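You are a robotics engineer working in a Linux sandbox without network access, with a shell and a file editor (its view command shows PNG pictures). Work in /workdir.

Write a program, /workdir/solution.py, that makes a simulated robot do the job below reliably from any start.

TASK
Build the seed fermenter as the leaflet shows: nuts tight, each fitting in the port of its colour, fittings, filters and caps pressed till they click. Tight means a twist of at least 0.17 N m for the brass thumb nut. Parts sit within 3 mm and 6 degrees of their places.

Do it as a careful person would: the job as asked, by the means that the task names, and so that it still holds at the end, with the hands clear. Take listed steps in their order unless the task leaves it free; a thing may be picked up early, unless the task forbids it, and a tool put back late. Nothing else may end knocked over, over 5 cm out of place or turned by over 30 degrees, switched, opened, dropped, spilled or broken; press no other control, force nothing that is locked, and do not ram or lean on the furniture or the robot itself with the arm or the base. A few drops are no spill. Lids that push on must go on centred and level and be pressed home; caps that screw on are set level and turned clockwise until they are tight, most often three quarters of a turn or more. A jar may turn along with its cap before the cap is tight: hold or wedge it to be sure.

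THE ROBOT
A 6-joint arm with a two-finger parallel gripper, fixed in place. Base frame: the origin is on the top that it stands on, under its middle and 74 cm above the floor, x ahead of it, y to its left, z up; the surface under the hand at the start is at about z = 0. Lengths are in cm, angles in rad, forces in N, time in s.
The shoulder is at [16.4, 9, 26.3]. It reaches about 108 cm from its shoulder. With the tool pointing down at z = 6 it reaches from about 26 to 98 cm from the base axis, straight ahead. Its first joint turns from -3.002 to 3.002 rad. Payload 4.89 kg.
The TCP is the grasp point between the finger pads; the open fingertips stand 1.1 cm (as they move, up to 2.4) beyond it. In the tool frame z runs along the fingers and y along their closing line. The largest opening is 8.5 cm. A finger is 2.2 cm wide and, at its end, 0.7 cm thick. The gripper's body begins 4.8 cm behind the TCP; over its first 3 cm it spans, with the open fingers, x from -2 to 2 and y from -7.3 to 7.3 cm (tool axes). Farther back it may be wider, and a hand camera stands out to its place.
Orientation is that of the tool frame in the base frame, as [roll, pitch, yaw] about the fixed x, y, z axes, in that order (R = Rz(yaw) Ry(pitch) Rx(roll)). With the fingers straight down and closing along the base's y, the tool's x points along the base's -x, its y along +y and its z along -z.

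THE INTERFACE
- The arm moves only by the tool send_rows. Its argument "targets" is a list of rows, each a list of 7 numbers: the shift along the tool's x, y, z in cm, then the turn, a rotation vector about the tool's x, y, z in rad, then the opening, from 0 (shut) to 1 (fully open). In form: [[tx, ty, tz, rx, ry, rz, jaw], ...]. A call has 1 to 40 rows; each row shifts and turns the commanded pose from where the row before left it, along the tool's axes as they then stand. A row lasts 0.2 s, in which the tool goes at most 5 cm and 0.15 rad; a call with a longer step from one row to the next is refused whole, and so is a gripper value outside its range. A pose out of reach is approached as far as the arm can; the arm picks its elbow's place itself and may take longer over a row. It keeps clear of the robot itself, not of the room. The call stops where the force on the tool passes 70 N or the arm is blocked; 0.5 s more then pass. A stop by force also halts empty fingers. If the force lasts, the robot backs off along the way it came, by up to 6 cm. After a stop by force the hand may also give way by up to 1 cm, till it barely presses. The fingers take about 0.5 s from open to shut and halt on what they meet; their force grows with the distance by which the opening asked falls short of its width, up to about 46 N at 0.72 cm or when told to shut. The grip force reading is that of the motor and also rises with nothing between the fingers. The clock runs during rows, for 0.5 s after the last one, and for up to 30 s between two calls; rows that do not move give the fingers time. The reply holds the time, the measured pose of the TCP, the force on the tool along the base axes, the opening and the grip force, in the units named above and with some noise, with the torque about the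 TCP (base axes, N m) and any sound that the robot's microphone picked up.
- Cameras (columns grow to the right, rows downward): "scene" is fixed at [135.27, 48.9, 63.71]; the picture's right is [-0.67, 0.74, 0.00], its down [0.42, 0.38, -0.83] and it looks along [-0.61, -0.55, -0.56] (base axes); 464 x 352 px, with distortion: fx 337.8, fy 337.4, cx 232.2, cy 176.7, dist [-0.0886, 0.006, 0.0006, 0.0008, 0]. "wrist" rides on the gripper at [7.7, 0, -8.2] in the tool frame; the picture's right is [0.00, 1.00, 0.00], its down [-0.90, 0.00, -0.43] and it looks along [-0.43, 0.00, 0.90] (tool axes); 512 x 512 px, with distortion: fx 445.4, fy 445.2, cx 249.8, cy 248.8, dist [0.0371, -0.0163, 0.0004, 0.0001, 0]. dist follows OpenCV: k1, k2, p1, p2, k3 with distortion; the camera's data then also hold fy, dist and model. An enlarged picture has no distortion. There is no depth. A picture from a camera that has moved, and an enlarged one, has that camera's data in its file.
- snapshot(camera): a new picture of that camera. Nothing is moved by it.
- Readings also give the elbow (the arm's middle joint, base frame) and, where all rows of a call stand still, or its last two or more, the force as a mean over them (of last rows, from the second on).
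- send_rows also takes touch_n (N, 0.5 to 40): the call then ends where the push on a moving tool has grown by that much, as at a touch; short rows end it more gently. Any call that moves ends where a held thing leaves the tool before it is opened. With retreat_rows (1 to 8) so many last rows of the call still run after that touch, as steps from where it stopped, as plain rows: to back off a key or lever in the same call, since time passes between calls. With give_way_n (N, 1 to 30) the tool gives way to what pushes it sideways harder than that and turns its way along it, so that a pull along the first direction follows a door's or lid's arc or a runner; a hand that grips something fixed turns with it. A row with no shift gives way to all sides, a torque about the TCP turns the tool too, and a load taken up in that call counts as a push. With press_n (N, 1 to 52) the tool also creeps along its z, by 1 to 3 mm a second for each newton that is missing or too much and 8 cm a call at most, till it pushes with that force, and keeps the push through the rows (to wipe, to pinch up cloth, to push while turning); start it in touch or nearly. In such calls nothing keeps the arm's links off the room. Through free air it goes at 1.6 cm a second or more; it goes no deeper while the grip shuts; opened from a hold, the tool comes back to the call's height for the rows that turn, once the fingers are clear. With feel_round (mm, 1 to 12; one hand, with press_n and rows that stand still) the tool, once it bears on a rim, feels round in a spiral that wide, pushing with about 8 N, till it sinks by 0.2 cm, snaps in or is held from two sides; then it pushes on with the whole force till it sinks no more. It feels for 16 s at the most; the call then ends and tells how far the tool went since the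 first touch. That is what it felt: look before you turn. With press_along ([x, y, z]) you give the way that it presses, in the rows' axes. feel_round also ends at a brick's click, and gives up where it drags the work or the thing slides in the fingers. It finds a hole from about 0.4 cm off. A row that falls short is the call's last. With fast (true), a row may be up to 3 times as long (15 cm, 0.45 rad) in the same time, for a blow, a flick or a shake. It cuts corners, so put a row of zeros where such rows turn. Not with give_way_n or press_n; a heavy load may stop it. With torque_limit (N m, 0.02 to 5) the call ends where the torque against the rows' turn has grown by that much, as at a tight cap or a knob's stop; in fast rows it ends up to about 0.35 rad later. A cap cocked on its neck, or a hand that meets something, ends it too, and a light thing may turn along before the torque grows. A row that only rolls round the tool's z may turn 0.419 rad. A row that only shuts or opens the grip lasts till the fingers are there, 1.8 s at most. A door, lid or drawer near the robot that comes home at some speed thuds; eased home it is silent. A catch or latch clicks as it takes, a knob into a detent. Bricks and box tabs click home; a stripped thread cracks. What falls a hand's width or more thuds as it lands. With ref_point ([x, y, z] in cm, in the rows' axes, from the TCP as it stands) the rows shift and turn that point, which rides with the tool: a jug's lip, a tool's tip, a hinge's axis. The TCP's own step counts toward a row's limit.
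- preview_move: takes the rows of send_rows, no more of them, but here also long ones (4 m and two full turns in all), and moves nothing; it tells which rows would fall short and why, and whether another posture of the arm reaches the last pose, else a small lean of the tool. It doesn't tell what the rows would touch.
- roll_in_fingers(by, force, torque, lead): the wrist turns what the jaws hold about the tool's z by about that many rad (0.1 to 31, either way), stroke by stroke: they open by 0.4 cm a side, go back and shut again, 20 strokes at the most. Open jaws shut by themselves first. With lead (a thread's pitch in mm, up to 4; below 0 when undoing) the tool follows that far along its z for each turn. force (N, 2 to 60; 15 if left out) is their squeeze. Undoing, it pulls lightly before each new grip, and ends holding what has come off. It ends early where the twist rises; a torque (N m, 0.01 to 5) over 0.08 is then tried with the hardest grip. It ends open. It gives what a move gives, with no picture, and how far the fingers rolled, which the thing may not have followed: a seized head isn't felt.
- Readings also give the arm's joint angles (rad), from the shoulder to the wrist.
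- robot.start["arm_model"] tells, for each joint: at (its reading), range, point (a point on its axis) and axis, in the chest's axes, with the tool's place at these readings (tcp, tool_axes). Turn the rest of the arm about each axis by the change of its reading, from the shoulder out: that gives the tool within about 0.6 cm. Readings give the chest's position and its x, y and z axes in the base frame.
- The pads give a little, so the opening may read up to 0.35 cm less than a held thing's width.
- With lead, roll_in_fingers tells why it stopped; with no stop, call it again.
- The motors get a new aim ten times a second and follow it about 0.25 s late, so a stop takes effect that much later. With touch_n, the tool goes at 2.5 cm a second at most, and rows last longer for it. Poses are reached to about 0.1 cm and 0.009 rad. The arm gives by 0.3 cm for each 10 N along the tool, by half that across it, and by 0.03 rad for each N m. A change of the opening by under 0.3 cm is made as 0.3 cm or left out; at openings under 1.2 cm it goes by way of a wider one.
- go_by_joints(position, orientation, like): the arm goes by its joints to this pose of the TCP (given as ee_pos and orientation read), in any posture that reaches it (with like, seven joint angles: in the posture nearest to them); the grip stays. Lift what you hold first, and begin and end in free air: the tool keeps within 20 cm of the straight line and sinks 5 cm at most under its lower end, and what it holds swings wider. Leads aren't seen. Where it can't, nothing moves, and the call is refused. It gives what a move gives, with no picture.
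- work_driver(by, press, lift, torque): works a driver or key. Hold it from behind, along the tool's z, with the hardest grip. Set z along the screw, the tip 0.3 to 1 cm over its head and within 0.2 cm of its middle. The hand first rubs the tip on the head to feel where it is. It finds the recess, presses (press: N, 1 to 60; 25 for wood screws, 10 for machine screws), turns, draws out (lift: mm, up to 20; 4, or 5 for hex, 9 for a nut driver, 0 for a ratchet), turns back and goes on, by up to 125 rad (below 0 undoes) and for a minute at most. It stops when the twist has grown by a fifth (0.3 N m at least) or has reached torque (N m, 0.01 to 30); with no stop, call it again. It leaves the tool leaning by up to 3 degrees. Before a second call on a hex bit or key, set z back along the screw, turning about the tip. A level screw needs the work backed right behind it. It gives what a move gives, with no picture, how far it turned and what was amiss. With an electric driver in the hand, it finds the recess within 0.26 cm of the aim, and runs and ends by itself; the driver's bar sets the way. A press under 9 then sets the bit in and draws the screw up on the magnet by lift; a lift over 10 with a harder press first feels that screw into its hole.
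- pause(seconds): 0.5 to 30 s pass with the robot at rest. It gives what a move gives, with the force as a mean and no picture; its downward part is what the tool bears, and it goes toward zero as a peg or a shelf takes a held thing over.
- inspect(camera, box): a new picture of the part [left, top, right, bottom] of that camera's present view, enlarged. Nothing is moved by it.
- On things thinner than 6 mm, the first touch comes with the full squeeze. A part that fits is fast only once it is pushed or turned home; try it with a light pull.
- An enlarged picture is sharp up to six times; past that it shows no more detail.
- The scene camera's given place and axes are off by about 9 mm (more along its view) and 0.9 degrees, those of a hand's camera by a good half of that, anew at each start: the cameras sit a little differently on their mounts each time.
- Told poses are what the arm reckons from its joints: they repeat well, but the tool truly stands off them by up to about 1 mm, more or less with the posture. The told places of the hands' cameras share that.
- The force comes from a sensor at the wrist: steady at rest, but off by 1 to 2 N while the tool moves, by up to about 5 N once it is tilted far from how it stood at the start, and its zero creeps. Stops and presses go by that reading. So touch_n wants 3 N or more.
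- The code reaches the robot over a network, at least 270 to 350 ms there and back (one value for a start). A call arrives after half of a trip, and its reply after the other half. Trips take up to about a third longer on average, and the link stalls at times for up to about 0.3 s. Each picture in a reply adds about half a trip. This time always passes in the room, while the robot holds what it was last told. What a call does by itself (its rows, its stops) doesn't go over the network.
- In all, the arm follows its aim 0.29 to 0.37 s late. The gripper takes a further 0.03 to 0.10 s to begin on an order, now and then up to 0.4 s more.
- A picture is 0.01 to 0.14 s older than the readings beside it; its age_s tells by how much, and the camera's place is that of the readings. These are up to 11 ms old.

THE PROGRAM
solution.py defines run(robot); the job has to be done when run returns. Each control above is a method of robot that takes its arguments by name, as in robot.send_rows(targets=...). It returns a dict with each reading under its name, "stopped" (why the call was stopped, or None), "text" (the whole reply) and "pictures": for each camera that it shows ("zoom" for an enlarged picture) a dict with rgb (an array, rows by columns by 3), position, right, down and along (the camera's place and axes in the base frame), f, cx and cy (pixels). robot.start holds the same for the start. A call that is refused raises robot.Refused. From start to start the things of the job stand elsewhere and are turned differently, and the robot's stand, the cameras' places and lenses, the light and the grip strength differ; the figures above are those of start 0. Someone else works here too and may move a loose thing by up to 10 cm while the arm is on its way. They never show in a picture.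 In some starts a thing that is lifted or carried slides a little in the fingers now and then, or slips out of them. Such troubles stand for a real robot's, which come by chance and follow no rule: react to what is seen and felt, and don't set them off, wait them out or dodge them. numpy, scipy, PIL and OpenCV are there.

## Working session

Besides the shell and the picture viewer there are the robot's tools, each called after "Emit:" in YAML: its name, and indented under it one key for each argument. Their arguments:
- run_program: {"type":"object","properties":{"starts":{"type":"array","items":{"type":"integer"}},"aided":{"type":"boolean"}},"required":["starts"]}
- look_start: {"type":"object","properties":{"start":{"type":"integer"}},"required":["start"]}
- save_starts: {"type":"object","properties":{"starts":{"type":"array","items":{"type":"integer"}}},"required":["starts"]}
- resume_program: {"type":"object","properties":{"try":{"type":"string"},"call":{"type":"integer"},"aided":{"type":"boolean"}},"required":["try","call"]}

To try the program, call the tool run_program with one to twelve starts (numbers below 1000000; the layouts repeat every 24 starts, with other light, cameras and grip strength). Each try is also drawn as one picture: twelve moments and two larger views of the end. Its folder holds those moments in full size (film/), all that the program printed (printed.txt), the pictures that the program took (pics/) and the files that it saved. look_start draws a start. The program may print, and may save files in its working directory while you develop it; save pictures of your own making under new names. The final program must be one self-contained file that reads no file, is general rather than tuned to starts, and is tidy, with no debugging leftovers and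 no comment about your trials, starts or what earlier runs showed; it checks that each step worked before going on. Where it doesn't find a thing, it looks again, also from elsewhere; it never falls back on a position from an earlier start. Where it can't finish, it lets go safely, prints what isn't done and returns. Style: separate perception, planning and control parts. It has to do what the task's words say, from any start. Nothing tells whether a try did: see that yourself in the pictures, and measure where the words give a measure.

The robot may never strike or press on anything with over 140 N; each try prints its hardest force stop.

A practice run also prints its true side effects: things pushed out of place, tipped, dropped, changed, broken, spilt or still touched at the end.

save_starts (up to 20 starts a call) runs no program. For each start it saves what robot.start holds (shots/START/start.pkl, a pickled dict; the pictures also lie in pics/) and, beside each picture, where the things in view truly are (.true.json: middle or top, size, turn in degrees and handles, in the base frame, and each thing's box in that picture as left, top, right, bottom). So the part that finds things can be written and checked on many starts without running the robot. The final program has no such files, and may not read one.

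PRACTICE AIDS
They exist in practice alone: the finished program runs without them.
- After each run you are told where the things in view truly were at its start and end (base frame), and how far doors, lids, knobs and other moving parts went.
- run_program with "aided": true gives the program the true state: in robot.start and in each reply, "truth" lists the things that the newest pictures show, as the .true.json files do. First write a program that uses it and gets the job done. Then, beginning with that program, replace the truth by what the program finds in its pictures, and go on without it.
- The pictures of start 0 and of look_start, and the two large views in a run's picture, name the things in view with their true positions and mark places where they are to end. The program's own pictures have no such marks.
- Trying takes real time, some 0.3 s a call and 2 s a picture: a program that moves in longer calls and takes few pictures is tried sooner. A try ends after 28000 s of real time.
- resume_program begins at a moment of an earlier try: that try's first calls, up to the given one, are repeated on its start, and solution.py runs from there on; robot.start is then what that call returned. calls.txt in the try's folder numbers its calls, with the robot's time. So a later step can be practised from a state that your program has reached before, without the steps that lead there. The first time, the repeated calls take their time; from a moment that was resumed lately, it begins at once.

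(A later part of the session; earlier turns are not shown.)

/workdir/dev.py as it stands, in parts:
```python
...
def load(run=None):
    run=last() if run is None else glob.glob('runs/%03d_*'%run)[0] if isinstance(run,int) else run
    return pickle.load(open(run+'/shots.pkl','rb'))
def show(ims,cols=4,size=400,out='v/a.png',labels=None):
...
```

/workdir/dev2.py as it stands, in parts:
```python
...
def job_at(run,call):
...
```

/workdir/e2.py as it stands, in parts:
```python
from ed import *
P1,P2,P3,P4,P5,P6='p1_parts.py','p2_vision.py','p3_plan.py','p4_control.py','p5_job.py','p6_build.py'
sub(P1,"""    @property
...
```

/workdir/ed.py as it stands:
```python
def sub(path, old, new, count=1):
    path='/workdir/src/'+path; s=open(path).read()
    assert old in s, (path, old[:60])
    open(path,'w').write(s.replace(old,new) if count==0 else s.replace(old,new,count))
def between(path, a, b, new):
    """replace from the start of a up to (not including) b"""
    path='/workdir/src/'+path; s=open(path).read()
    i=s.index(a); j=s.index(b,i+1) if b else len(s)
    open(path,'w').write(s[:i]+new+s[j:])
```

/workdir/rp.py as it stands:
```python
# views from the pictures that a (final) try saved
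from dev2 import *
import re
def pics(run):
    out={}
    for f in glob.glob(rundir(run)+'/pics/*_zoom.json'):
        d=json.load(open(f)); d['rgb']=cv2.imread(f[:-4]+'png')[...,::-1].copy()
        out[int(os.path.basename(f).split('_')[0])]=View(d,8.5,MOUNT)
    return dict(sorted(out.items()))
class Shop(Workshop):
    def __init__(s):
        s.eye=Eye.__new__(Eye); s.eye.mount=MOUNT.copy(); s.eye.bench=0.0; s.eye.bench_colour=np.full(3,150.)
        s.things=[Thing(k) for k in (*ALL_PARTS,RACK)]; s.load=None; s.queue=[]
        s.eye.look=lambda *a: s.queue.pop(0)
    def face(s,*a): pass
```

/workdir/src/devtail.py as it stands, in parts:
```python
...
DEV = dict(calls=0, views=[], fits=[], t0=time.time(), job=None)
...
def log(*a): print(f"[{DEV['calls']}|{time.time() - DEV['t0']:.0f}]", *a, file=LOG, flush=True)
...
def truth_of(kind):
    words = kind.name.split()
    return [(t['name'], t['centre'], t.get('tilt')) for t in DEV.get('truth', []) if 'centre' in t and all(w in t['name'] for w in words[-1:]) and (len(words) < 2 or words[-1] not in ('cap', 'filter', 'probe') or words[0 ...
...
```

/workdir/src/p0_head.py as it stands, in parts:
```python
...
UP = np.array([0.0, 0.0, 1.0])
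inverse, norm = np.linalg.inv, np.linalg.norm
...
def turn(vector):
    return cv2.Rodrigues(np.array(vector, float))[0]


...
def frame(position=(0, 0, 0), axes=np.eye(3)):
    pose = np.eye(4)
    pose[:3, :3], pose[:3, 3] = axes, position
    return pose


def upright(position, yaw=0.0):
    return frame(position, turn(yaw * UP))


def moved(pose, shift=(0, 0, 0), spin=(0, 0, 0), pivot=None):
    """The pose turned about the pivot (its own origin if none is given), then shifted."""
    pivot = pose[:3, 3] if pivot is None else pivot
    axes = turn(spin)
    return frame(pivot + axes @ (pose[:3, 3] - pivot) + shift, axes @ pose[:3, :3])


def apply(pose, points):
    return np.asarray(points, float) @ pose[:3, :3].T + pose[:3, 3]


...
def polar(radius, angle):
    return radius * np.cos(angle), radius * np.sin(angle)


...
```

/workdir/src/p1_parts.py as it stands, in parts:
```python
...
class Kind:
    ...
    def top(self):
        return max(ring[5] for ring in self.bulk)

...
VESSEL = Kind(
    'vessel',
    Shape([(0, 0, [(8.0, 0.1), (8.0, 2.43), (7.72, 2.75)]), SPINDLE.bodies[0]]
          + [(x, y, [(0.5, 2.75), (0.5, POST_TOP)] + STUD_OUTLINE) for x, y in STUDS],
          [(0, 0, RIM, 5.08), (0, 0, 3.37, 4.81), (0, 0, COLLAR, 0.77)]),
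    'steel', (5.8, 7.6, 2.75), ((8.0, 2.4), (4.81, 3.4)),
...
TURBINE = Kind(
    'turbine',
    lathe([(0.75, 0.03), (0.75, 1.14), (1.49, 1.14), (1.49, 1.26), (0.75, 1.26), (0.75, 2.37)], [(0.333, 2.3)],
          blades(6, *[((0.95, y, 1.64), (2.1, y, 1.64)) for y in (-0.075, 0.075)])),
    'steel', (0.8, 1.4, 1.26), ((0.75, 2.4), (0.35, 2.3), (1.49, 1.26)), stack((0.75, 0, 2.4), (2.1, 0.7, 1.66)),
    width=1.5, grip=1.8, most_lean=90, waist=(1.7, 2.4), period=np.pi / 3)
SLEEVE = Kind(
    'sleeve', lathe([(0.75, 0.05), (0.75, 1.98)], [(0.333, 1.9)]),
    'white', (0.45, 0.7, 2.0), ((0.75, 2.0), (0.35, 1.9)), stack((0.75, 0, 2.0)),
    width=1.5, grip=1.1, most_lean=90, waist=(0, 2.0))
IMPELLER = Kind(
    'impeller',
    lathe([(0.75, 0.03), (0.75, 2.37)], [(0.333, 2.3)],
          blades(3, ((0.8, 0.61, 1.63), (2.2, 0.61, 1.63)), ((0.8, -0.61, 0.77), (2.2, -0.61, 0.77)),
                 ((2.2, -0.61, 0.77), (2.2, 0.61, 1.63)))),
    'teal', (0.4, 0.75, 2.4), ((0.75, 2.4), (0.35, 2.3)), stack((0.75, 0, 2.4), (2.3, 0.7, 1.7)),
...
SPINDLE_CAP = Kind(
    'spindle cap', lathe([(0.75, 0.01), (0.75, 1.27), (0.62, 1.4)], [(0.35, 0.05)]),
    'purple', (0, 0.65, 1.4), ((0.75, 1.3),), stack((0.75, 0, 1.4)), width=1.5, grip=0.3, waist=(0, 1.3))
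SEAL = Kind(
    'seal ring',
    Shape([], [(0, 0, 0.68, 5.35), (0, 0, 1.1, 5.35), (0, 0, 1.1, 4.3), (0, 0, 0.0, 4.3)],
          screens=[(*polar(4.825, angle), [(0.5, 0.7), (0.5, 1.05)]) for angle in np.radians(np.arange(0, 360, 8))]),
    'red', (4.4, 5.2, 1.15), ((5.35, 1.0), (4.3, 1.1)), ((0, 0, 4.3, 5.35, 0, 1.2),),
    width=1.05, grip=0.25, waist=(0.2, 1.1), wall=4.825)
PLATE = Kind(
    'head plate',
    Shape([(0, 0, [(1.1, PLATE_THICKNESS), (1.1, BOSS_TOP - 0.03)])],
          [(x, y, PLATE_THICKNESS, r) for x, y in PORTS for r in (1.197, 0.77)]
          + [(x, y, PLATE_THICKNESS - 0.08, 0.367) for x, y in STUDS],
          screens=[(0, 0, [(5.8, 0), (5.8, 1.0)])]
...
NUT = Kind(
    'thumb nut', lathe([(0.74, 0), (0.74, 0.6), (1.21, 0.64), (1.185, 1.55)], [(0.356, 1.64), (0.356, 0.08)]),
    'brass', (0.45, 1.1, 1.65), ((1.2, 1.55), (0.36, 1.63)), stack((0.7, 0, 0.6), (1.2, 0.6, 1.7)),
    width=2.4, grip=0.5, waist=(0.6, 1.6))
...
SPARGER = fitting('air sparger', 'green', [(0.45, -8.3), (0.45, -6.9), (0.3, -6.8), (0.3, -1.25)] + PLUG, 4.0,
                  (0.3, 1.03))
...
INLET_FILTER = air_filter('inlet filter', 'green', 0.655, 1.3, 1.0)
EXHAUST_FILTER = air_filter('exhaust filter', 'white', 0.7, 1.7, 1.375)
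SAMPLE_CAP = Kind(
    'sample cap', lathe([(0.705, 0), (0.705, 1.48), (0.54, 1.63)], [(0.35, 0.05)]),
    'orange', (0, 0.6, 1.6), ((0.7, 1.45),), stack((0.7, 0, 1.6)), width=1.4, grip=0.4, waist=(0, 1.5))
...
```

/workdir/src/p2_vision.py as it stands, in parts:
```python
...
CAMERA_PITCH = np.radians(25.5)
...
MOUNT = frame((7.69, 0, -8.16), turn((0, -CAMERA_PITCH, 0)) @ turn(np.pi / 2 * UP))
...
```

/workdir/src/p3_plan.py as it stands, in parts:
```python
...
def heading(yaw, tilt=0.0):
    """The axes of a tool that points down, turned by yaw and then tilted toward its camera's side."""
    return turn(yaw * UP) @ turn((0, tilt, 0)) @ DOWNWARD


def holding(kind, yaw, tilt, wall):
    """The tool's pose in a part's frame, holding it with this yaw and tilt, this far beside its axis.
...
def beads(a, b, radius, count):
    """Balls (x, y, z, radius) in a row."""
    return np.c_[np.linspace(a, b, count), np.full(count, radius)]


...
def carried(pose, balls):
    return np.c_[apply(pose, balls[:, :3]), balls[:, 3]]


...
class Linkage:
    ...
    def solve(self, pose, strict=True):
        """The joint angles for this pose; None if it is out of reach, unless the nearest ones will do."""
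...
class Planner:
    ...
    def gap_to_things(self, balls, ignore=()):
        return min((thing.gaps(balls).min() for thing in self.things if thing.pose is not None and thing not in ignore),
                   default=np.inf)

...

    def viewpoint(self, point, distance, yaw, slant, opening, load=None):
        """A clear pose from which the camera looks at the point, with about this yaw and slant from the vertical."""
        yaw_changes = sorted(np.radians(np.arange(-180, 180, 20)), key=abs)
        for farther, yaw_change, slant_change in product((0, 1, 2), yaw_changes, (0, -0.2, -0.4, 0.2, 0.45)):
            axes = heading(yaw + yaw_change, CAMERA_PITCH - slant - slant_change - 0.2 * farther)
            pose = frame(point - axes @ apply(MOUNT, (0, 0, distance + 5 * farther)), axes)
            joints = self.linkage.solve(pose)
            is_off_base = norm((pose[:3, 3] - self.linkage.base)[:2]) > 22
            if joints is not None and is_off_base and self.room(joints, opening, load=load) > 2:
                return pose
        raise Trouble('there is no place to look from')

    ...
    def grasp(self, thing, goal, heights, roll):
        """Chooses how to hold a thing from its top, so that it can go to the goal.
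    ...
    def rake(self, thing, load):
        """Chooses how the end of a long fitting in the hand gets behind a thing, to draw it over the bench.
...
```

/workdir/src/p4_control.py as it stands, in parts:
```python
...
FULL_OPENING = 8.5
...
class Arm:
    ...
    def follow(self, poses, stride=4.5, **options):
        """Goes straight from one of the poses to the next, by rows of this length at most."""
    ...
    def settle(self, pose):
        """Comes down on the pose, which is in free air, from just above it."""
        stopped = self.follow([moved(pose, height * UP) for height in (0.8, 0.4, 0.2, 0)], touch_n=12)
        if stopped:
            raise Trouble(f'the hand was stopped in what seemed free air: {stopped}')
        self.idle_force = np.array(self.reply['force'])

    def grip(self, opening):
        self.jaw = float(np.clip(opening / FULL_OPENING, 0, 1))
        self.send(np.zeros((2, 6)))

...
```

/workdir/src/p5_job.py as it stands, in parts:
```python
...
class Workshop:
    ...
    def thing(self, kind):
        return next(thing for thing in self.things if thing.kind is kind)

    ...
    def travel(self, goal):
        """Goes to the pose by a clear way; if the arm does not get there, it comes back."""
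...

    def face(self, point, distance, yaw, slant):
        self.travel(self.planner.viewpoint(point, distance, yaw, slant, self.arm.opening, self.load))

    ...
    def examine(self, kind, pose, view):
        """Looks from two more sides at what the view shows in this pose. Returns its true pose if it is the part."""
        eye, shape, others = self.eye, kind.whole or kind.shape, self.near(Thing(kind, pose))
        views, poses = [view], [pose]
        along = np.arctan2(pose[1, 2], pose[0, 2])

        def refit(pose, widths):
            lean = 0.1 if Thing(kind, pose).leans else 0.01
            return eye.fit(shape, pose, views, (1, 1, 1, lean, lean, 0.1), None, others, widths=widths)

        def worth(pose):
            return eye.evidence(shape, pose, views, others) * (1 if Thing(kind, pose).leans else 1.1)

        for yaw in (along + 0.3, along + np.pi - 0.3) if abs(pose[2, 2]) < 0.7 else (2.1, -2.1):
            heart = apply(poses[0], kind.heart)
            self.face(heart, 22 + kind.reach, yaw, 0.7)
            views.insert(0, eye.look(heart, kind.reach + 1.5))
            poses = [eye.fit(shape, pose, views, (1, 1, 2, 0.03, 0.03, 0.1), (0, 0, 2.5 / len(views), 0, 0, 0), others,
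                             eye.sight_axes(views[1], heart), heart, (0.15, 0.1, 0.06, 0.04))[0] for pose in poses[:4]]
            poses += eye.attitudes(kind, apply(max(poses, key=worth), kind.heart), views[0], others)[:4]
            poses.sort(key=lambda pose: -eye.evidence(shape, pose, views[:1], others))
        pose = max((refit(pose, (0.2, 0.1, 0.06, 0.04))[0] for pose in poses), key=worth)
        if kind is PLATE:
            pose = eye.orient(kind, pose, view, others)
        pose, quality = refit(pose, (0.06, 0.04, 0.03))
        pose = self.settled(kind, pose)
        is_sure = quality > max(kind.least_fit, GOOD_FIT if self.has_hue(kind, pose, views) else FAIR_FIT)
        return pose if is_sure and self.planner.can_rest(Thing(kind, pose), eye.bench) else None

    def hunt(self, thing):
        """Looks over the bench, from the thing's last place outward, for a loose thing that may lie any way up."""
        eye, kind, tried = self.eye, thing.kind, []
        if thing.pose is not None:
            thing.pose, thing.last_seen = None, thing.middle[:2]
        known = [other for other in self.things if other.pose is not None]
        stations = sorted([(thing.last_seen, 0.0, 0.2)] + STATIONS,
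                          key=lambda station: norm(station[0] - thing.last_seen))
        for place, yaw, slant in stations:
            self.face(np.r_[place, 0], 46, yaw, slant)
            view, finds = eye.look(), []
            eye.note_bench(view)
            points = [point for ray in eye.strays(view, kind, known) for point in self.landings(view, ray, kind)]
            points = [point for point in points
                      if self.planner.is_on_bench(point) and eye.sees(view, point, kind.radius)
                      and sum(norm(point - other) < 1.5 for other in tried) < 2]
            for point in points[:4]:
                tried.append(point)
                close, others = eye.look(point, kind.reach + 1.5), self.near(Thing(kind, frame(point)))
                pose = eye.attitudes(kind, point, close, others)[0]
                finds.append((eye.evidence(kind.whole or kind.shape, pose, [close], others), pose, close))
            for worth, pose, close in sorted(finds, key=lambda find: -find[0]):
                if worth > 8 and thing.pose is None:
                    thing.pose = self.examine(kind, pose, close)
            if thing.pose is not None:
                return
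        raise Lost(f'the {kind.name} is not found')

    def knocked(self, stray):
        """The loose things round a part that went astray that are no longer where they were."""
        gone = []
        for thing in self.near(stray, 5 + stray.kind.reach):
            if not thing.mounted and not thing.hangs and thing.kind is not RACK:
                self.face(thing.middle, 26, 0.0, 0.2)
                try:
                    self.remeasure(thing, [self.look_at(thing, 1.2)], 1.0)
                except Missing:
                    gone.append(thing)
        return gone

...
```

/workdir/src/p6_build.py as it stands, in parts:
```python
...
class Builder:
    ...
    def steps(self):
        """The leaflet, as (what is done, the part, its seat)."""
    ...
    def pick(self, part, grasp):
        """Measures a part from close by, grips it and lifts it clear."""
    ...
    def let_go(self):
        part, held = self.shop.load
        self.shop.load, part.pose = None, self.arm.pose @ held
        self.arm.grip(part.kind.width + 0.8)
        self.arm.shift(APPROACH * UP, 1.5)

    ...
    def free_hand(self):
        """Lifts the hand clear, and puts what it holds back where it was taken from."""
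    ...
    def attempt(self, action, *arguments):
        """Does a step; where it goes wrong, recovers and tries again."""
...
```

View /workdir/v/a.png

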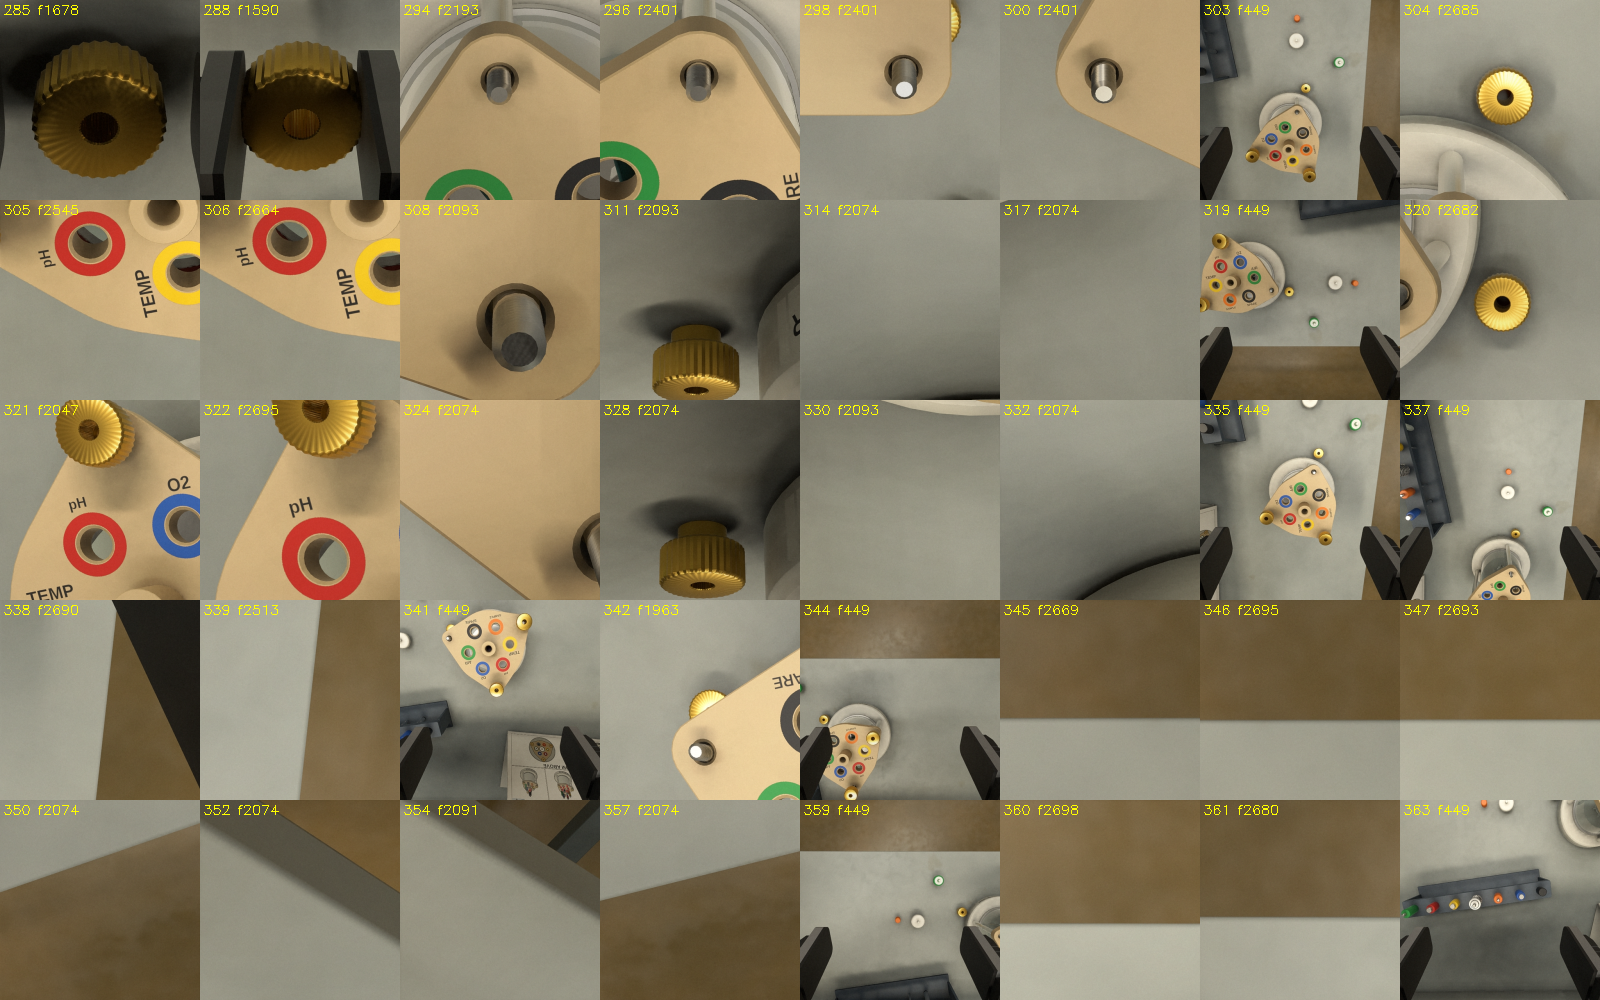

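```bash
cd /workdir && cat runs/045_start64/printed.txt; tail -75 runs/045_start64/calls.txt | awk '{printf "%s:%s:%s ", $1,$2,substr($4,1,4)}'; cat > q_.py <<'E'
from rp import *
V=pics((45,64)); ns=[n for n in V][-32:]
show([V[n] for n in ns],8,200,labels=['%d %.0f %.0f %.0f'%(n,*V[n].tool[:3,3]) for n in ns])
E
OMP_NUM_THREADS=1 python3 q_.py; sed -n 140,332p src/p1_parts.py
```

```text
Stopped, as the impeller cannot be reached. Not done: impeller, spindle cap, seal ring, head plate, thumb nut, blanking bung, acidity probe, oxygen probe, temperature sensor, air sparger, sample pipe, condenser, sample cap, inlet filter, exhaust filter.
89:145.3:insp 90:149.1:send 91:149.4:insp 92:149.9:insp 93:150.4:insp 94:153.0:send 95:153.3:insp 96:155.8:send 97:159.2:send 98:160.7:send 99:162.4:send 100:162.7:insp 101:165.0:send 102:168.7:send 103:169.1:insp 104:172.1:send 105:173.8:send 106:174.1:insp 107:175.8:send 108:178.0:send 109:178.3:insp 110:180.7:send 111:182.2:send 112:183.9:send 113:185.7:send 114:188.2:send 115:188.5:insp 116:189.7:insp 117:216.2:send 118:216.5:insp 119:246.9:send 120:247.2:insp 121:278.7:send 122:280.4:send 123:281.7:send 124:284.6:send 125:285.0:insp 126:286.0:insp 127:308.8:send 128:309.1:insp 129:333.6:send 130:333.9:insp 131:361.4:send 132:363.1:send 133:364.4:send 134:367.4:send 135:367.7:insp 136:368.7:insp 137:391.9:send 138:392.2:insp 139:417.6:send 140:417.9:insp 141:446.4:send 142:448.2:send 143:449.5:send 144:452.2:send 145:452.6:insp 146:453.6:insp 147:478.1:send 148:478.4:insp 149:503.9:send 150:504.2:insp 151:532.5:send 152:534.3:send 153:535.6:send 154:538.5:send 155:538.8:insp 156:539.9:insp 157:565.2:send 158:565.5:insp 159:590.7:send 160:591.0:insp 161:621.1:send 162:622.8:send 163:628.0:send NUT_SEAT, THREAD_PITCH = 14.0, 0.1
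PLATE_THICKNESS, BOSS_TOP = 1.2, 3.4
RACK_TOP, RACK_PITCH = 9.15, 4.4

SPINDLE = lathe([(0.3, COLLAR), (0.3, SPINDLE_TOP - 0.11), (0.19, SPINDLE_TOP)])
STUD_OUTLINE = [(0.3, POST_TOP), (0.3, STUD_TOP - 0.1), (0.2, STUD_TOP)]

VESSEL = Kind(
    'vessel',
    Shape([(0, 0, [(8.0, 0.1), (8.0, 2.43), (7.72, 2.75)]), SPINDLE.bodies[0]]
          + [(x, y, [(0.5, 2.75), (0.5, POST_TOP)] + STUD_OUTLINE) for x, y in STUDS],
          [(0, 0, RIM, 5.08), (0, 0, 3.37, 4.81), (0, 0, COLLAR, 0.77)]),
    'steel', (5.8, 7.6, 2.75), ((8.0, 2.4), (4.81, 3.4)),
    stack((8.0, 0, 3.4), (0.3, 0, SPINDLE_TOP)) + ((0, 0, 4.8, 5.1, 0, RIM),)
    + tuple((x, y, 0, r, 0, top) for x, y in STUDS for r, top in ((0.5, POST_TOP), (0.3, STUD_TOP))),
    period=2 * np.pi)

TURBINE = Kind(
    'turbine',
    lathe([(0.75, 0.03), (0.75, 1.14), (1.49, 1.14), (1.49, 1.26), (0.75, 1.26), (0.75, 2.37)], [(0.333, 2.3)],
          blades(6, *[((0.95, y, 1.64), (2.1, y, 1.64)) for y in (-0.075, 0.075)])),
    'steel', (0.8, 1.4, 1.26), ((0.75, 2.4), (0.35, 2.3), (1.49, 1.26)), stack((0.75, 0, 2.4), (2.1, 0.7, 1.66)),
    width=1.5, grip=1.8, most_lean=90, waist=(1.7, 2.4), period=np.pi / 3)

SLEEVE = Kind(
    'sleeve', lathe([(0.75, 0.05), (0.75, 1.98)], [(0.333, 1.9)]),
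    'white', (0.45, 0.7, 2.0), ((0.75, 2.0), (0.35, 1.9)), stack((0.75, 0, 2.0)),
    width=1.5, grip=1.1, most_lean=90, waist=(0, 2.0))

IMPELLER = Kind(
    'impeller',
    lathe([(0.75, 0.03), (0.75, 2.37)], [(0.333, 2.3)],
          blades(3, ((0.8, 0.61, 1.63), (2.2, 0.61, 1.63)), ((0.8, -0.61, 0.77), (2.2, -0.61, 0.77)),
                 ((2.2, -0.61, 0.77), (2.2, 0.61, 1.63)))),
    'teal', (0.4, 0.75, 2.4), ((0.75, 2.4), (0.35, 2.3)), stack((0.75, 0, 2.4), (2.3, 0.7, 1.7)),
    width=1.5, grip=1.82, most_lean=90, waist=(1.7, 2.4), period=2 * np.pi / 3)

SPINDLE_CAP = Kind(
    'spindle cap', lathe([(0.75, 0.01), (0.75, 1.27), (0.62, 1.4)], [(0.35, 0.05)]),
    'purple', (0, 0.65, 1.4), ((0.75, 1.3),), stack((0.75, 0, 1.4)), width=1.5, grip=0.3, waist=(0, 1.3))

SEAL = Kind(
    'seal ring',
    Shape([], [(0, 0, 0.68, 5.35), (0, 0, 1.1, 5.35), (0, 0, 1.1, 4.3), (0, 0, 0.0, 4.3)],
          screens=[(*polar(4.825, angle), [(0.5, 0.7), (0.5, 1.05)]) for angle in np.radians(np.arange(0, 360, 8))]),
    'red', (4.4, 5.2, 1.15), ((5.35, 1.0), (4.3, 1.1)), ((0, 0, 4.3, 5.35, 0, 1.2),),
    width=1.05, grip=0.25, waist=(0.2, 1.1), wall=4.825)

PLATE = Kind(
    'head plate',
    Shape([(0, 0, [(1.1, PLATE_THICKNESS), (1.1, BOSS_TOP - 0.03)])],
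          [(x, y, PLATE_THICKNESS, r) for x, y in PORTS for r in (1.197, 0.77)]
          + [(x, y, PLATE_THICKNESS - 0.08, 0.367) for x, y in STUDS],
          screens=[(0, 0, [(5.8, 0), (5.8, 1.0)])]
          + [(k * x, k * y, [(r, 0), (r, 1.0)]) for x, y in STUDS for k, r in ((0.6, 3.1), (0.85, 1.95), (1, 1.25))]),
    'beige', (1.2, 5.6, PLATE_THICKNESS), ((5.75, PLATE_THICKNESS), (1.1, BOSS_TOP)),
    stack((5.8, 0, PLATE_THICKNESS), (1.1, 0, BOSS_TOP))
    + tuple((k * x, k * y, 0, r, 0, PLATE_THICKNESS) for x, y in STUDS for k, r in ((0.7, 2.7), (1, 1.25))),
    width=2.2, grip=1.6, waist=(PLATE_THICKNESS, BOSS_TOP), period=2 * np.pi, least_fit=0.55)

NUT = Kind(
    'thumb nut', lathe([(0.74, 0), (0.74, 0.6), (1.21, 0.64), (1.185, 1.55)], [(0.356, 1.64), (0.356, 0.08)]),
    'brass', (0.45, 1.1, 1.65), ((1.2, 1.55), (0.36, 1.63)), stack((0.7, 0, 0.6), (1.2, 0.6, 1.7)),
    width=2.4, grip=0.5, waist=(0.6, 1.6))


def fitting(name, colour, shaft, head, stem=None):
    """A fitting with a coloured head of this height on a shaft (its outline), and a stem (radius, height) on top."""
    outline = [(0.84, 0.01), (0.84, head - 0.1)]
    bulk = ((0.6, shaft[0][1], 0), (0.85, 0, head))
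    if stem:
        outline += [(stem[0], head), (stem[0], head + stem[1] - 0.08)]
        bulk += ((stem[0], head, head + stem[1]),)
    return Kind(name, lathe(outline), colour, (0.55, 0.8, head), ((0.85, head - 0.1),), stack(*bulk), width=1.7,
                grip=max(head - 1.9, 0.6), rest=RACK_TOP, waist=(0, head), whole=lathe(shaft + [(0.6, 0)] + outline))


PLUG = [(0.6, -1.2)]
BUNG = fitting('blanking bung', 'black', PLUG, 2.4)
ACIDITY_PROBE = fitting('acidity probe', 'red', [(0.4, -8.1), (0.6, -7.42)], 3.0, (0.5, 0.92))
OXYGEN_PROBE = fitting('oxygen probe', 'blue', [(0.42, -8.1), (0.6, -7.92)], 3.0, (0.5, 0.92))
SENSOR = fitting('temperature sensor', 'yellow', [(0.25, -7.9), (0.25, -1.25)] + PLUG, 2.6, (0.5, 0.92))
SPARGER = fitting('air sparger', 'green', [(0.45, -8.3), (0.45, -6.9), (0.3, -6.8), (0.3, -1.25)] + PLUG, 4.0,
                  (0.3, 1.03))
SAMPLE_PIPE = fitting('sample pipe', 'orange', [(0.3, -8.3), (0.3, -1.25)] + PLUG, 3.0, (0.3, 1.03))
PORT_FITTINGS = (BUNG, ACIDITY_PROBE, OXYGEN_PROBE, SENSOR, SPARGER, SAMPLE_PIPE)

FINNED = ([(0.8, 0.03)]
          + [(r, 0.5 + 0.5 * fin + dz) for fin in range(8)
             for r, dz in ((0.8, 0), (1.09, 0), (1.09, 0.16), (0.8, 0.16))]
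          + [(0.8, 4.5), (0.3, 4.6), (0.3, 5.5)])
CONDENSER = Kind(
    'condenser', lathe(FINNED), 'steel', (0.35, 1.0, 4.4), ((1.09, 4.15), (0.8, 4.5), (0.3, 5.5)),
    stack((0.5, -1.2, 0), (1.1, 0, 4.6), (0.3, 4.6, 5.6)), width=2.2, grip=2.0, rest=RACK_TOP, waist=(0.5, 4.2),
    whole=lathe([(0.5, -1.2), (0.5, 0)] + FINNED))


def air_filter(name, colour, neck, radius, face):
    shape = lathe([(neck, 0.03), (neck, 1.18), (radius, 1.18), (radius, 1.9), (0.28, 2.06), (0.28, 2.9)],
                  [(face, 2.06), (0.42, 2.06), (0.33, 0.05)])
    return Kind(name, shape, colour, (face, radius, 2.0), ((radius, 1.9),),
                stack((neck, 0, 1.1), (radius, 1.0, 2.1), (0.3, 2.1, 3.0)), width=2 * radius, grip=0.8,
                waist=(1.15, 1.95))


INLET_FILTER = air_filter('inlet filter', 'green', 0.655, 1.3, 1.0)
EXHAUST_FILTER = air_filter('exhaust filter', 'white', 0.7, 1.7, 1.375)
SAMPLE_CAP = Kind(
    'sample cap', lathe([(0.705, 0), (0.705, 1.48), (0.54, 1.63)], [(0.35, 0.05)]),
    'orange', (0, 0.6, 1.6), ((0.7, 1.45),), stack((0.7, 0, 1.6)), width=1.4, grip=0.4, waist=(0, 1.5))

RACK = Kind(
    'rack', Shape([], screens=[(x, 0, [(1.4, RACK_TOP - 1), (1.4, RACK_TOP - 0.05)]) for x in np.arange(-14, 15, 2.0)]),
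    'black', (0, 0, 0), (),
    tuple((x, 0, 0, 2.05, RACK_TOP - 2.5, RACK_TOP) for x in np.arange(-14, 15, 2.0))
    + tuple((x, 0, 0, 4.0, 0, 0.6) for x in np.arange(-12, 13, 2.0))
    + tuple((x, y, 0, 1.6, 0, 0.6) for x in (-14.4, 14.4) for y in (-2.5, 0, 2.5))
    + tuple((x, y, 0, 0.45, 0, RACK_TOP) for x in (-15.4, 15.4) for y in np.linspace(-1.4, 1.4, 5)))

ALL_PARTS = (VESSEL, PLATE, SEAL, IMPELLER, SPINDLE_CAP, *PORT_FITTINGS[1:], CONDENSER, BUNG,
             INLET_FILTER, SAMPLE_CAP, NUT, NUT, NUT, EXHAUST_FILTER, SLEEVE, TURBINE)


@dataclass(eq=False)
class Thing:
    """One part in the room. Its pose is None while its place is not known."""
    kind: Kind
    pose: np.ndarray = None
    mounted: bool = False
    slot: np.ndarray = None       # where it hung in the rack
    last_seen: np.ndarray = None  # where on the bench it was before it went astray

    @property
    def middle(self):
        return apply(self.pose, (0, 0, (max(self.kind.bottom, 0) + self.kind.top) / 2))

    @property
    def highest(self):
        return apply(self.pose, self.kind.skin[:, :3])[:, 2].max()

    @property
    def lowest(self):
        return apply(self.pose, self.kind.skin[:, :3])[:, 2].min()

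    @property
    def leans(self):
        return self.pose[2, 2] < np.cos(0.1)

    @property
    def hangs(self):
        return bool(self.kind.rest) and not self.leans and abs(self.pose[2, 3] - RACK_TOP) < 1

    @property
    def shape(self):
        return self.kind.whole if self.kind.whole and self.leans else self.kind.shape

    def gaps(self, balls):
        """The gap between the thing and each of these balls (x, y, z, radius); for far ones, a lower bound."""
        kind = self.kind
        local = (balls[:, :3] - self.pose[:3, 3]) @ self.pose[:3, :3]
        gaps = norm(local, axis=1) - np.hypot(kind.radius, max(kind.top, -kind.bottom))
        near = gaps - balls[:, 3] < 4
        if near.any():
            x, y, inner, outer, bottom, top = np.array(kind.bulk).T[:, :, None]
            px, py, pz = local[near].T
            far = np.hypot(px - x, py - y)
            across = np.maximum(np.where(inner > 0, inner - far, -np.inf), far - outer)
            along = np.maximum(bottom - pz, pz - top)
            gaps[near] = (np.hypot(np.maximum(across, 0), np.maximum(along, 0))
                          + np.minimum(np.maximum(across, along), 0)).min(0)
        return gaps - balls[:, 3]


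@dataclass
class Seat:
    """Where a part belongs: a pose in its holder's frame, and how far above that the two first meet."""
    holder: Thing
    local: np.ndarray
    entry: float

    @property
    def pose(self):
        return self.holder.pose @ self.local

    def height(self, pose):
        return (inverse(self.pose) @ pose)[2, 3]

    def holds(self, pose):
        """Whether a part in this pose is on the seat, however far down it has got."""
        local = inverse(self.pose) @ pose
        return norm(local[:2, 3]) < 0.5 and local[2, 2] > 0.98 and -0.6 < local[2, 3] < max(self.entry - 0.2, 0.3)
```

View /workdir/v/a.png

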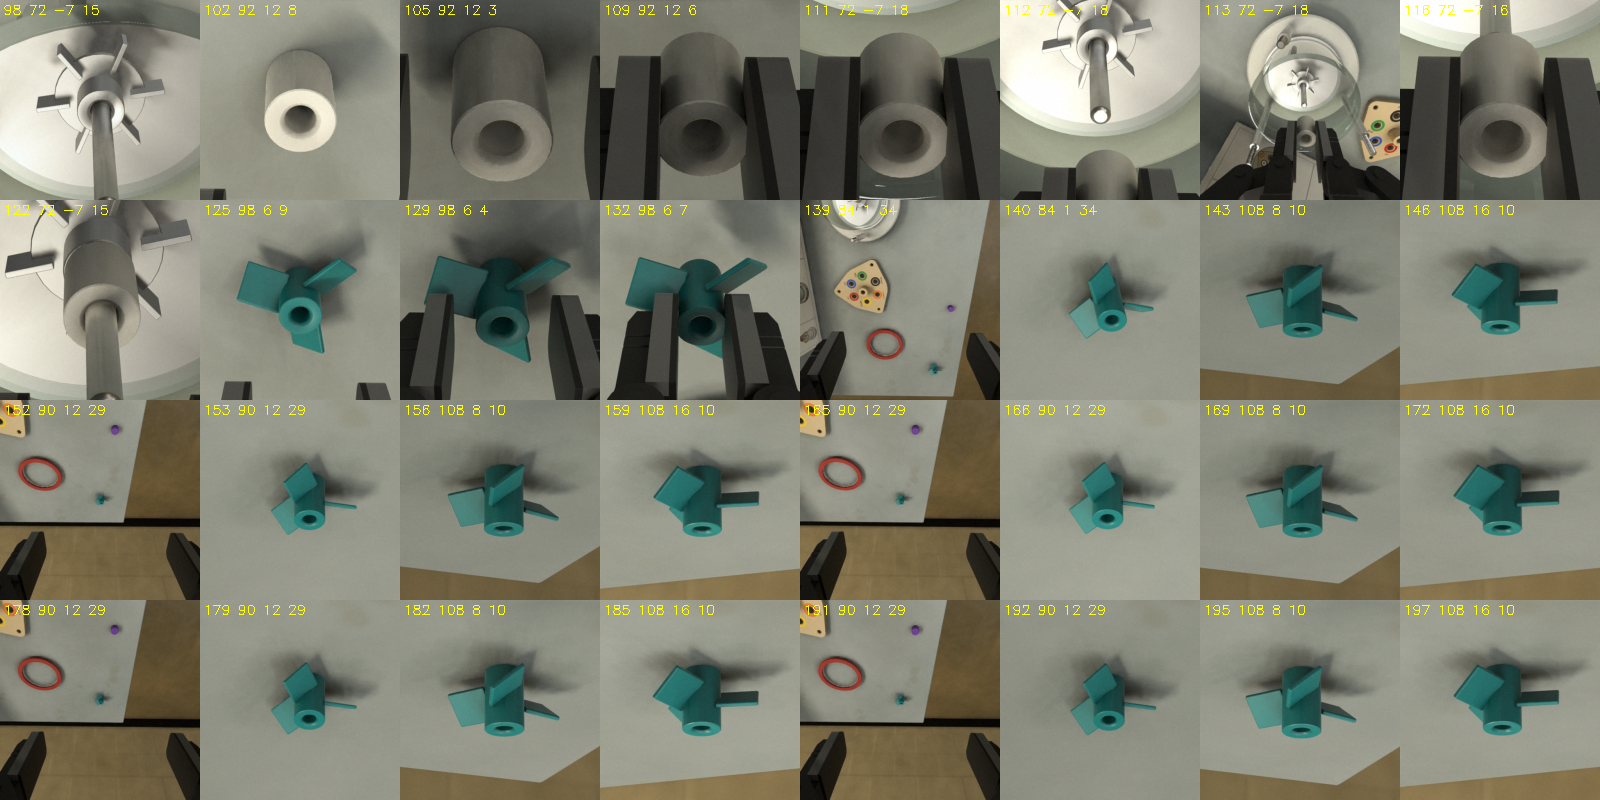

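```bash
cd /workdir && cat x8.py; cat x5.py; ls runs/042_start*/ | head -30; cat cfg.json
```

```text
# pushes the cap and the ring out of reach with a rod, then runs the first five steps
shop, arm, eye, P = job.shop, job.arm, job.eye, job.planner
def main(job=job, shop=shop, arm=arm, P=P, robot=robot):
    def where(name):
        robot.snapshot(camera='scene')
        t = [t for t in DEV.get('truth', []) if name in t['name'] and 'centre' in t]
        return np.array(t[0]['centre']) if t else None
    job.attempt(job.prepare)
    rng = np.random.default_rng(int(abs(shop.thing(VESSEL).pose[0, 3]) * 1000))
    rod = shop.thing(SPARGER); job.pick(rod, P.grasp(rod, rod.pose, [0], arm.roll)[0])
    for kind, name, far in ((SPINDLE_CAP, 'spindle cap', rng.uniform(113, 118)), (SEAL, 'seal ring', rng.uniform(114, 120.5))):
        part = shop.thing(kind); at = part.pose[:3, 3].copy(); was = part.pose
        goal = np.array([far, np.clip(at[1] + rng.uniform(-4, 2), -12, 14) if kind is SPINDLE_CAP else at[1] + rng.uniform(-3, 1), 0])
        for k in range(14):
            d = (goal - at) * (1, 1, 0)
            if norm(d) < 0.8 or at[0] > far: break
            u, n = unit(d), min(norm(d), 2.5 if kind is SPINDLE_CAP else 5) + 0.5
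            held = shop.load[1]; ok = None
            for tilt, roll in product(np.radians(np.arange(10, 66, 4)), (0.5, -0.5, 1.2, -1.2)):
                axes = heading(np.pi, tilt) @ turn(roll * UP)
                pose = frame(np.r_[(at - u * (kind.radius + 0.95))[:2], eye.bench + 0.75] - axes @ apply(held, (kind is None, 0, rod.kind.bottom + 0.2)), axes)
                if all(P.room_over(moved(pose, s * n * u), (0, 3), 1.7, (rod,)) > 0.2 for s in (0, 1)): ok = pose; break
            if ok is None: break
            part.pose = upright((*at[:2], eye.bench))
            try: shop.travel(moved(ok, 3 * UP))
            except Trouble: break
            arm.follow([ok], 0.5, touch_n=4); arm.shift(n * u, 0.4, touch_n=6); arm.shift(3 * UP - 0.5 * u)
            w = where(name); at = w if w is not None else at + (n - 0.5) * u
        log('PUSHED', name, at, 'goal', goal)
        part.pose = upright((*at[:2], eye.bench), yaw_of(was))
    job.free_hand()
    steps = job.steps()
    for action, part, seat in steps[:5]:
        if part.kind in (SPINDLE_CAP, SEAL): job.astray.append(part); job.attempt(job.recover)
        try: job.attempt(action, part, seat); log('DONE', part.kind.name)
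        except Trouble as t: log('FAILED', part.kind.name, t, where(part.kind.name)); job.free_hand(); job.astray.clear()
main()
# full build (without running the nuts down) in which each part is dropped once on its way
shop, arm, eye, P = job.shop, job.arm, job.eye, job.planner
def main(job=job, shop=shop, arm=arm, P=P):
    rng = np.random.default_rng(CFG.get('seed', 0)); armed = set(); travel = shop.travel
    def dropping(goal):
        if shop.load and shop.load[0] in armed:
            part, held = shop.load; armed.discard(part)
            path = P.route(arm.pose, goal, arm.opening, shop.load)
            ks = [i for i, p in enumerate(path) if i >= 1 and (part.kind not in (TURBINE, SLEEVE, IMPELLER, SPINDLE_CAP) or norm((p - shop.thing(VESSEL).pose)[:2, 3]) > 8)] or [1]
            k = ks[int(len(ks) * rng.uniform(0.1, 0.6))]
            def send(rows, **o):
                rows = list(rows)
                while len(rows) > 40: Arm.send(arm, rows[:20]); rows = rows[20:]
                return arm.note(arm.call('send_rows', targets=[[*map(float, r), 0.0 if i < len(rows) - 2 else 0.6] for i, r in enumerate(rows)]))
            arm.send = send; arm.follow(path[:k + 1]); del arm.send
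            log('DROPPED', part.kind.name, (arm.pose @ held)[:3, 3].round(1), '%d/%d' % (k, len(path))); arm.grip(0); shop.check_grip()
        return travel(goal)
    shop.travel = dropping
    job.attempt(job.prepare); failed = set()
    for action, part, seat in job.steps():
        if action in (job.run_down, job.tighten) or seat.holder in failed or (failed and part.kind in (SLEEVE, IMPELLER, SPINDLE_CAP)):
            DEV['step'] += 1
            if action not in (job.run_down, job.tighten): failed.add(part)
            continue
        if rng.uniform() < CFG.get('share', {}).get(part.kind.name, 1): armed.add(part)
        try: job.attempt(action, part, seat); log('DONE', part.kind.name)
        except Trouble as t:
            log('FAILED', part.kind.name, t, truth_of(part.kind)); failed.add(part)
            try: job.free_hand()
            except Trouble: shop.load = None
            job.astray.clear(); arm.grip(FULL_OPENING)
            if shop.base.pose is None: return
main()
runs/042_start10/:
calls.txt
ck0121.pkl
ck0141.pkl
ck0165.pkl
ck0195.pkl
ck0297.pkl
film
film.png
fits.pkl
log.txt
pics
printed.txt
solution.py
views.pkl

runs/042_start16/:
calls.txt
ck0142.pkl
ck0164.pkl
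ck0186.pkl
ck0216.pkl
ck0372.pkl
film
film.png
fits.pkl
log.txt
pics
printed.txt
solution.py
{"script":"x9.py"}
```

```bash
cd /workdir && cat > e_.py <<'E'
from ed import *
between('p3_plan.py','''        for shift, tilt, roll in product(shifts, np.radians(np.arange(5, 68, 3))''','''            while thing.gaps''','''        heights = np.linspace(thing.lowest + 0.85, max(thing.highest + 0.1, thing.lowest + 0.85), 3)
        for height, shift, tilt, roll in product(heights, shifts, np.radians(np.arange(5, 68, 3)),
                                                 (0.7, -0.7, 1.2, -1.2)):
            axes = heading(np.arctan2(shift[1], shift[0]), tilt) @ turn(roll * UP)
            pose = frame(np.r_[top[:2], height] - axes @ shaft[0, :3], axes)
''')
E
python3 e_.py; cat > q_.py <<'E'
from dev2 import *
job=job_at((42,10),121); shop=job.shop; P=job.planner
rod=shop.thing(SPARGER)
for t in shop.things:
    if t.kind in (SEAL,PLATE,SPINDLE_CAP,IMPELLER): t.pose=moved(t.pose,(-40,0,0))
print(P.linkage.base)
for kind in (IMPELLER,SPINDLE_CAP):
  th=shop.thing(kind); keep=th.pose
  for y in (12,):
    held=inverse(holding(SPARGER,0,0,0))
    for x in np.arange(116,124,1.0):
        th.pose=upright((x,y,0)); t=time.time()
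        r=P.rake(th,(rod,held))
        print(kind.name,x,y,r and (apply(r[0]@held,rod.kind.bottom*UP).round(1),np.degrees(np.arccos(-r[0][2,2])).round(),r[1].round(1)),'%.1fs'%(time.time()-t))
        if not r: break
  th.pose=keep
E
OMP_NUM_THREADS=1 python3 q_.py
```

```text
[ 5.99  0.   26.3 ]
impeller 116.0 12 (array([120.3,  12. ,   0.7]), np.float64(44.0), array([-4.,  0.,  0.])) 0.1s
impeller 117.0 12 (array([121.7,  12. ,   0.7]), np.float64(50.0), array([-4.,  0.,  0.])) 0.1s
impeller 118.0 12 (array([121.7,  12. ,   1.5]), np.float64(50.0), array([-4.,  0.,  0.])) 0.9s
impeller 119.0 12 (array([120.9,  12. ,   2.4]), np.float64(47.0), array([-4.,  0.,  0.])) 1.5s
impeller 120.0 12 (array([122. ,  12. ,   2.4]), np.float64(50.0), array([-4.,  0.,  0.])) 1.5s
impeller 121.0 12 None 1.8s
spindle cap 116.0 12 (array([118.3,  12. ,   0.7]), np.float64(38.0), array([-4.,  0.,  0.])) 0.1s
spindle cap 117.0 12 (array([119.4,  12. ,   0.7]), np.float64(41.0), array([-4.,  0.,  0.])) 0.1s
spindle cap 118.0 12 (array([120.6,  12. ,   0.7]), np.float64(47.0), array([-4.,  0.,  0.])) 0.1s
spindle cap 119.0 12 (array([121.8,  12. ,   0.7]), np.float64(50.0), array([-4.,  0.,  0.])) 0.1s
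spindle cap 120.0 12 (array([122. ,  12. ,   1.4]), np.float64(50.0), array([-4.,  0.,  0.])) 1.1s
spindle cap 121.0 12 None 1.4s
```

```bash
cd /workdir && cat > e_.py <<'E'
from ed import *
between('p3_plan.py','''    def viewpoint(self''','''            joints = self.linkage.solve(pose)
            is_off_base''','''    def viewpoint(self, point, distance, yaw, slant, opening, load=None, unhidden=False):
        """A clear pose from which the camera looks at the point, with about this yaw and slant from the vertical.

        With unhidden, poses from which no known thing is in the line of sight come first.
        """
        yaw_changes = sorted(np.radians(np.arange(-180, 180, 20)), key=abs)
        for must_see, farther, yaw_change, slant_change in product([True] * unhidden + [False], (0, 1, 2), yaw_changes,
                                                                   (0, -0.2, -0.4, 0.2, 0.45)):
            axes = heading(yaw + yaw_change, CAMERA_PITCH - slant - slant_change - 0.2 * farther)
            pose = frame(point - axes @ apply(MOUNT, (0, 0, distance + 5 * farther)), axes)
            sight = axes @ MOUNT[:3, 2]
            if must_see and self.gap_to_things(beads(point - 3 * sight, point - distance * sight, 1.2, 25)) < 0:
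                continue
''')
sub('p5_job.py','''    def face(self, point, distance, yaw, slant):
        self.travel(self.planner.viewpoint(point, distance, yaw, slant, self.arm.opening, self.load))''','''    def face(self, point, distance, yaw, slant, unhidden=False):
        self.travel(self.planner.viewpoint(point, distance, yaw, slant, self.arm.opening, self.load, unhidden))''')
sub('p5_job.py',"self.face(heart, 22 + kind.reach, yaw, 0.7)","self.face(heart, 22 + kind.reach, yaw, 0.7, unhidden=True)")
sub('p5_job.py',"for other in tried) < 2]","for other in tried) < 3]")
sub('p5_job.py',"""                self.face(thing.middle, 26, 0.0, 0.2)""","""                self.face(thing.middle, 26, 0.0, 0.2, unhidden=True)""")
E
python3 e_.py; ls runs | awk -F_ '{print $1}' | uniq -c | tail -14; ls runs/041_start*/ck* | head -50 | tr '\n' ' '
```

```text
      6 033
      6 034
     10 035
     12 036
     12 037
     12 038
      2 040
      6 041
      6 042
     12 043
     12 044
     12 045
      1 046
      3 048
runs/041_start20/ck0106.pkl runs/041_start20/ck0126.pkl runs/041_start20/ck0146.pkl runs/041_start20/ck0178.pkl runs/041_start22/ck0099.pkl runs/041_start22/ck0119.pkl runs/041_start22/ck0141.pkl runs/041_start22/ck0171.pkl runs/041_start22/ck0276.pkl runs/041_start4/ck0105.pkl runs/041_start4/ck0125.pkl runs/041_start4/ck0145.pkl runs/041_start8/ck0110.pkl runs/041_start8/ck0149.pkl runs/041_start8/ck0171.pkl runs/041_start8/ck0206.pkl runs/041_start8/ck1019.pkl 
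```

```bash
cd /workdir && cat > x10.py <<'E'
# sets small parts right beside the vessel (the program is not told), then builds without running the nuts down
shop, arm, eye, P = job.shop, job.arm, job.eye, job.planner
def main(job=job, shop=shop, arm=arm, P=P):
    job.attempt(job.prepare); V = shop.thing(VESSEL)
    rng = np.random.default_rng(int(abs(V.pose[0, 3]) * 1000))
    parts = [t for t in shop.things if t.kind in (NUT, SAMPLE_CAP, INLET_FILTER, EXHAUST_FILTER)]
    parts = [parts[i] for i in rng.permutation(6)[:4]]; was = {}
    for part, angle in zip(parts, np.arange(4) * np.pi / 2 + rng.uniform(0, 6.3)):
        for _ in range(6):
            goal = upright((*(V.pose[:2, 3] + polar(8 + part.kind.radius + rng.uniform(0.3, 1.5), angle + rng.uniform(-0.4, 0.4))), eye.bench))
            c = P.gap_to_things(carried(goal, part.kind.skin), (part, V)) > 1 and P.grasp(part, goal, (0.2, 3), arm.roll)
            if c: break
        if not c: continue
        old = part.pose
        try:
            job.pick(part, c[0]); goal = goal @ upright((0, 0, 0), c[1])
            shop.travel(moved(goal @ inverse(shop.load[1]), 3 * UP)); arm.settle(moved(goal @ inverse(shop.load[1]), UP))
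            arm.follow([moved(goal @ inverse(shop.load[1]), -0.4 * UP)], 0.2, touch_n=4); job.let_go(); was[part] = old
            log('STAGED', part.kind.name, part.pose[:3, 3], 'far %.1f' % norm((part.pose - V.pose)[:2, 3]))
        except Trouble as t:
            job.astray.append(part); job.attempt(job.recover)
    failed = set()
    for action, part, seat in job.steps():
        if action in (job.run_down, job.tighten) or seat.holder in failed or part.kind in (TURBINE, SLEEVE, IMPELLER, SPINDLE_CAP):
            DEV['step'] += 1; continue
        if part in was: part.pose = was.pop(part)
        try: job.attempt(action, part, seat); log('DONE', part.kind.name)
        except Trouble as t:
            log('FAILED', part.kind.name, t, truth_of(part.kind)); failed.add(part)
            try: job.free_hand()
            except Trouble: shop.load = None
            job.astray.clear(); arm.grip(FULL_OPENING)
main()
E
sed -e "s/((SPINDLE_CAP, 'spindle cap', rng.uniform(113, 118)), (SEAL, 'seal ring', rng.uniform(114, 120.5)))/((IMPELLER, 'impeller', rng.uniform(118, 119.5)), (SPINDLE_CAP, 'spindle cap', rng.uniform(118.5, 120)))/" -e "s/if kind is SPINDLE_CAP else at\[1\] + rng.uniform(-3, 1)/if kind is SPINDLE_CAP else min(at[1], 8)/" -e "s/2.5 if kind is SPINDLE_CAP else 5/2.5/" -e "s/steps\[:5\]/steps[:4]/" -e "s/if part.kind in (SPINDLE_CAP, SEAL)/if part.kind in (SPINDLE_CAP, IMPELLER)/" -e "s/range(14)/range(18)/" x8.py > x11.py
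python3 - <<'E'
import pickle,json
for n in range(24):
    t={x['name']:x['centre'] for f in ('scene',) for x in json.load(open(f'/workdir/shots/{n}/pics/000_{f}.true.json'))['things'] if 'centre' in x}
    print(n,[t.get(k,[0,0])[:2] for k in ('teal impeller','purple spindle cap','red seal ring')],end=' ; ' if n%2==0 else '\n')
E
```

```text
0 [[97.8, 8.9], [97.9, 0.1], [110.8, -2.2]] ; 1 [[97.1, 6.4], [103.3, 8.6], [109.9, -0.2]]
2 [[97.0, 4.4], [101.1, 15.5], [109.4, -2.3]] ; 3 [[86.7, 15.7], [98.0, 13.5], [111.0, 2.5]]
4 [[100.3, 12.8], [108.7, 5.4], [110.2, -5.3]] ; 5 [[93.6, 5.1], [103.7, 8.2], [106.6, -5.6]]
6 [[97.2, 10.1], [93.4, 15.4], [110.1, 0.8]] ; 7 [[97.0, 14.8], [103.5, 16.6], [108.9, -0.8]]
8 [[97.5, 14.8], [109.5, 11.3], [108.4, -8.8]] ; 9 [[99.9, 12.2], [106.3, 9.3], [109.9, -0.1]]
10 [[97.7, 12.7], [105.5, 9.3], [109.4, 1.2]] ; 11 [[100.3, 10.2], [0, 0], [111.1, 1.3]]
12 [[97.8, 8.5], [108.9, 10.8], [110.2, -2.3]] ; 13 [[97.3, 9.2], [98.6, 16.6], [110.7, -5.2]]
14 [[99.6, 9.8], [109.1, 13.1], [107.7, -2.2]] ; 15 [[97.1, 13.6], [0, 0], [110.5, -3.5]]
16 [[97.9, 5.6], [97.1, 14.5], [109.2, -3.4]] ; 17 [[97.5, 12.2], [105.4, 14.0], [109.2, -0.3]]
18 [[100.9, 14.8], [94.9, 13.2], [110.0, 1.4]] ; 19 [[88.7, 5.0], [93.4, 10.0], [106.4, -1.7]]
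20 [[85.9, 5.2], [107.5, 11.3], [111.2, 1.2]] ; 21 [[98.1, 11.7], [107.2, 11.0], [110.5, -5.2]]
22 [[97.8, 12.0], [110.0, 14.0], [109.8, -3.4]] ; 23 [[94.6, 5.8], [103.8, 15.2], [107.6, -9.3]]
```

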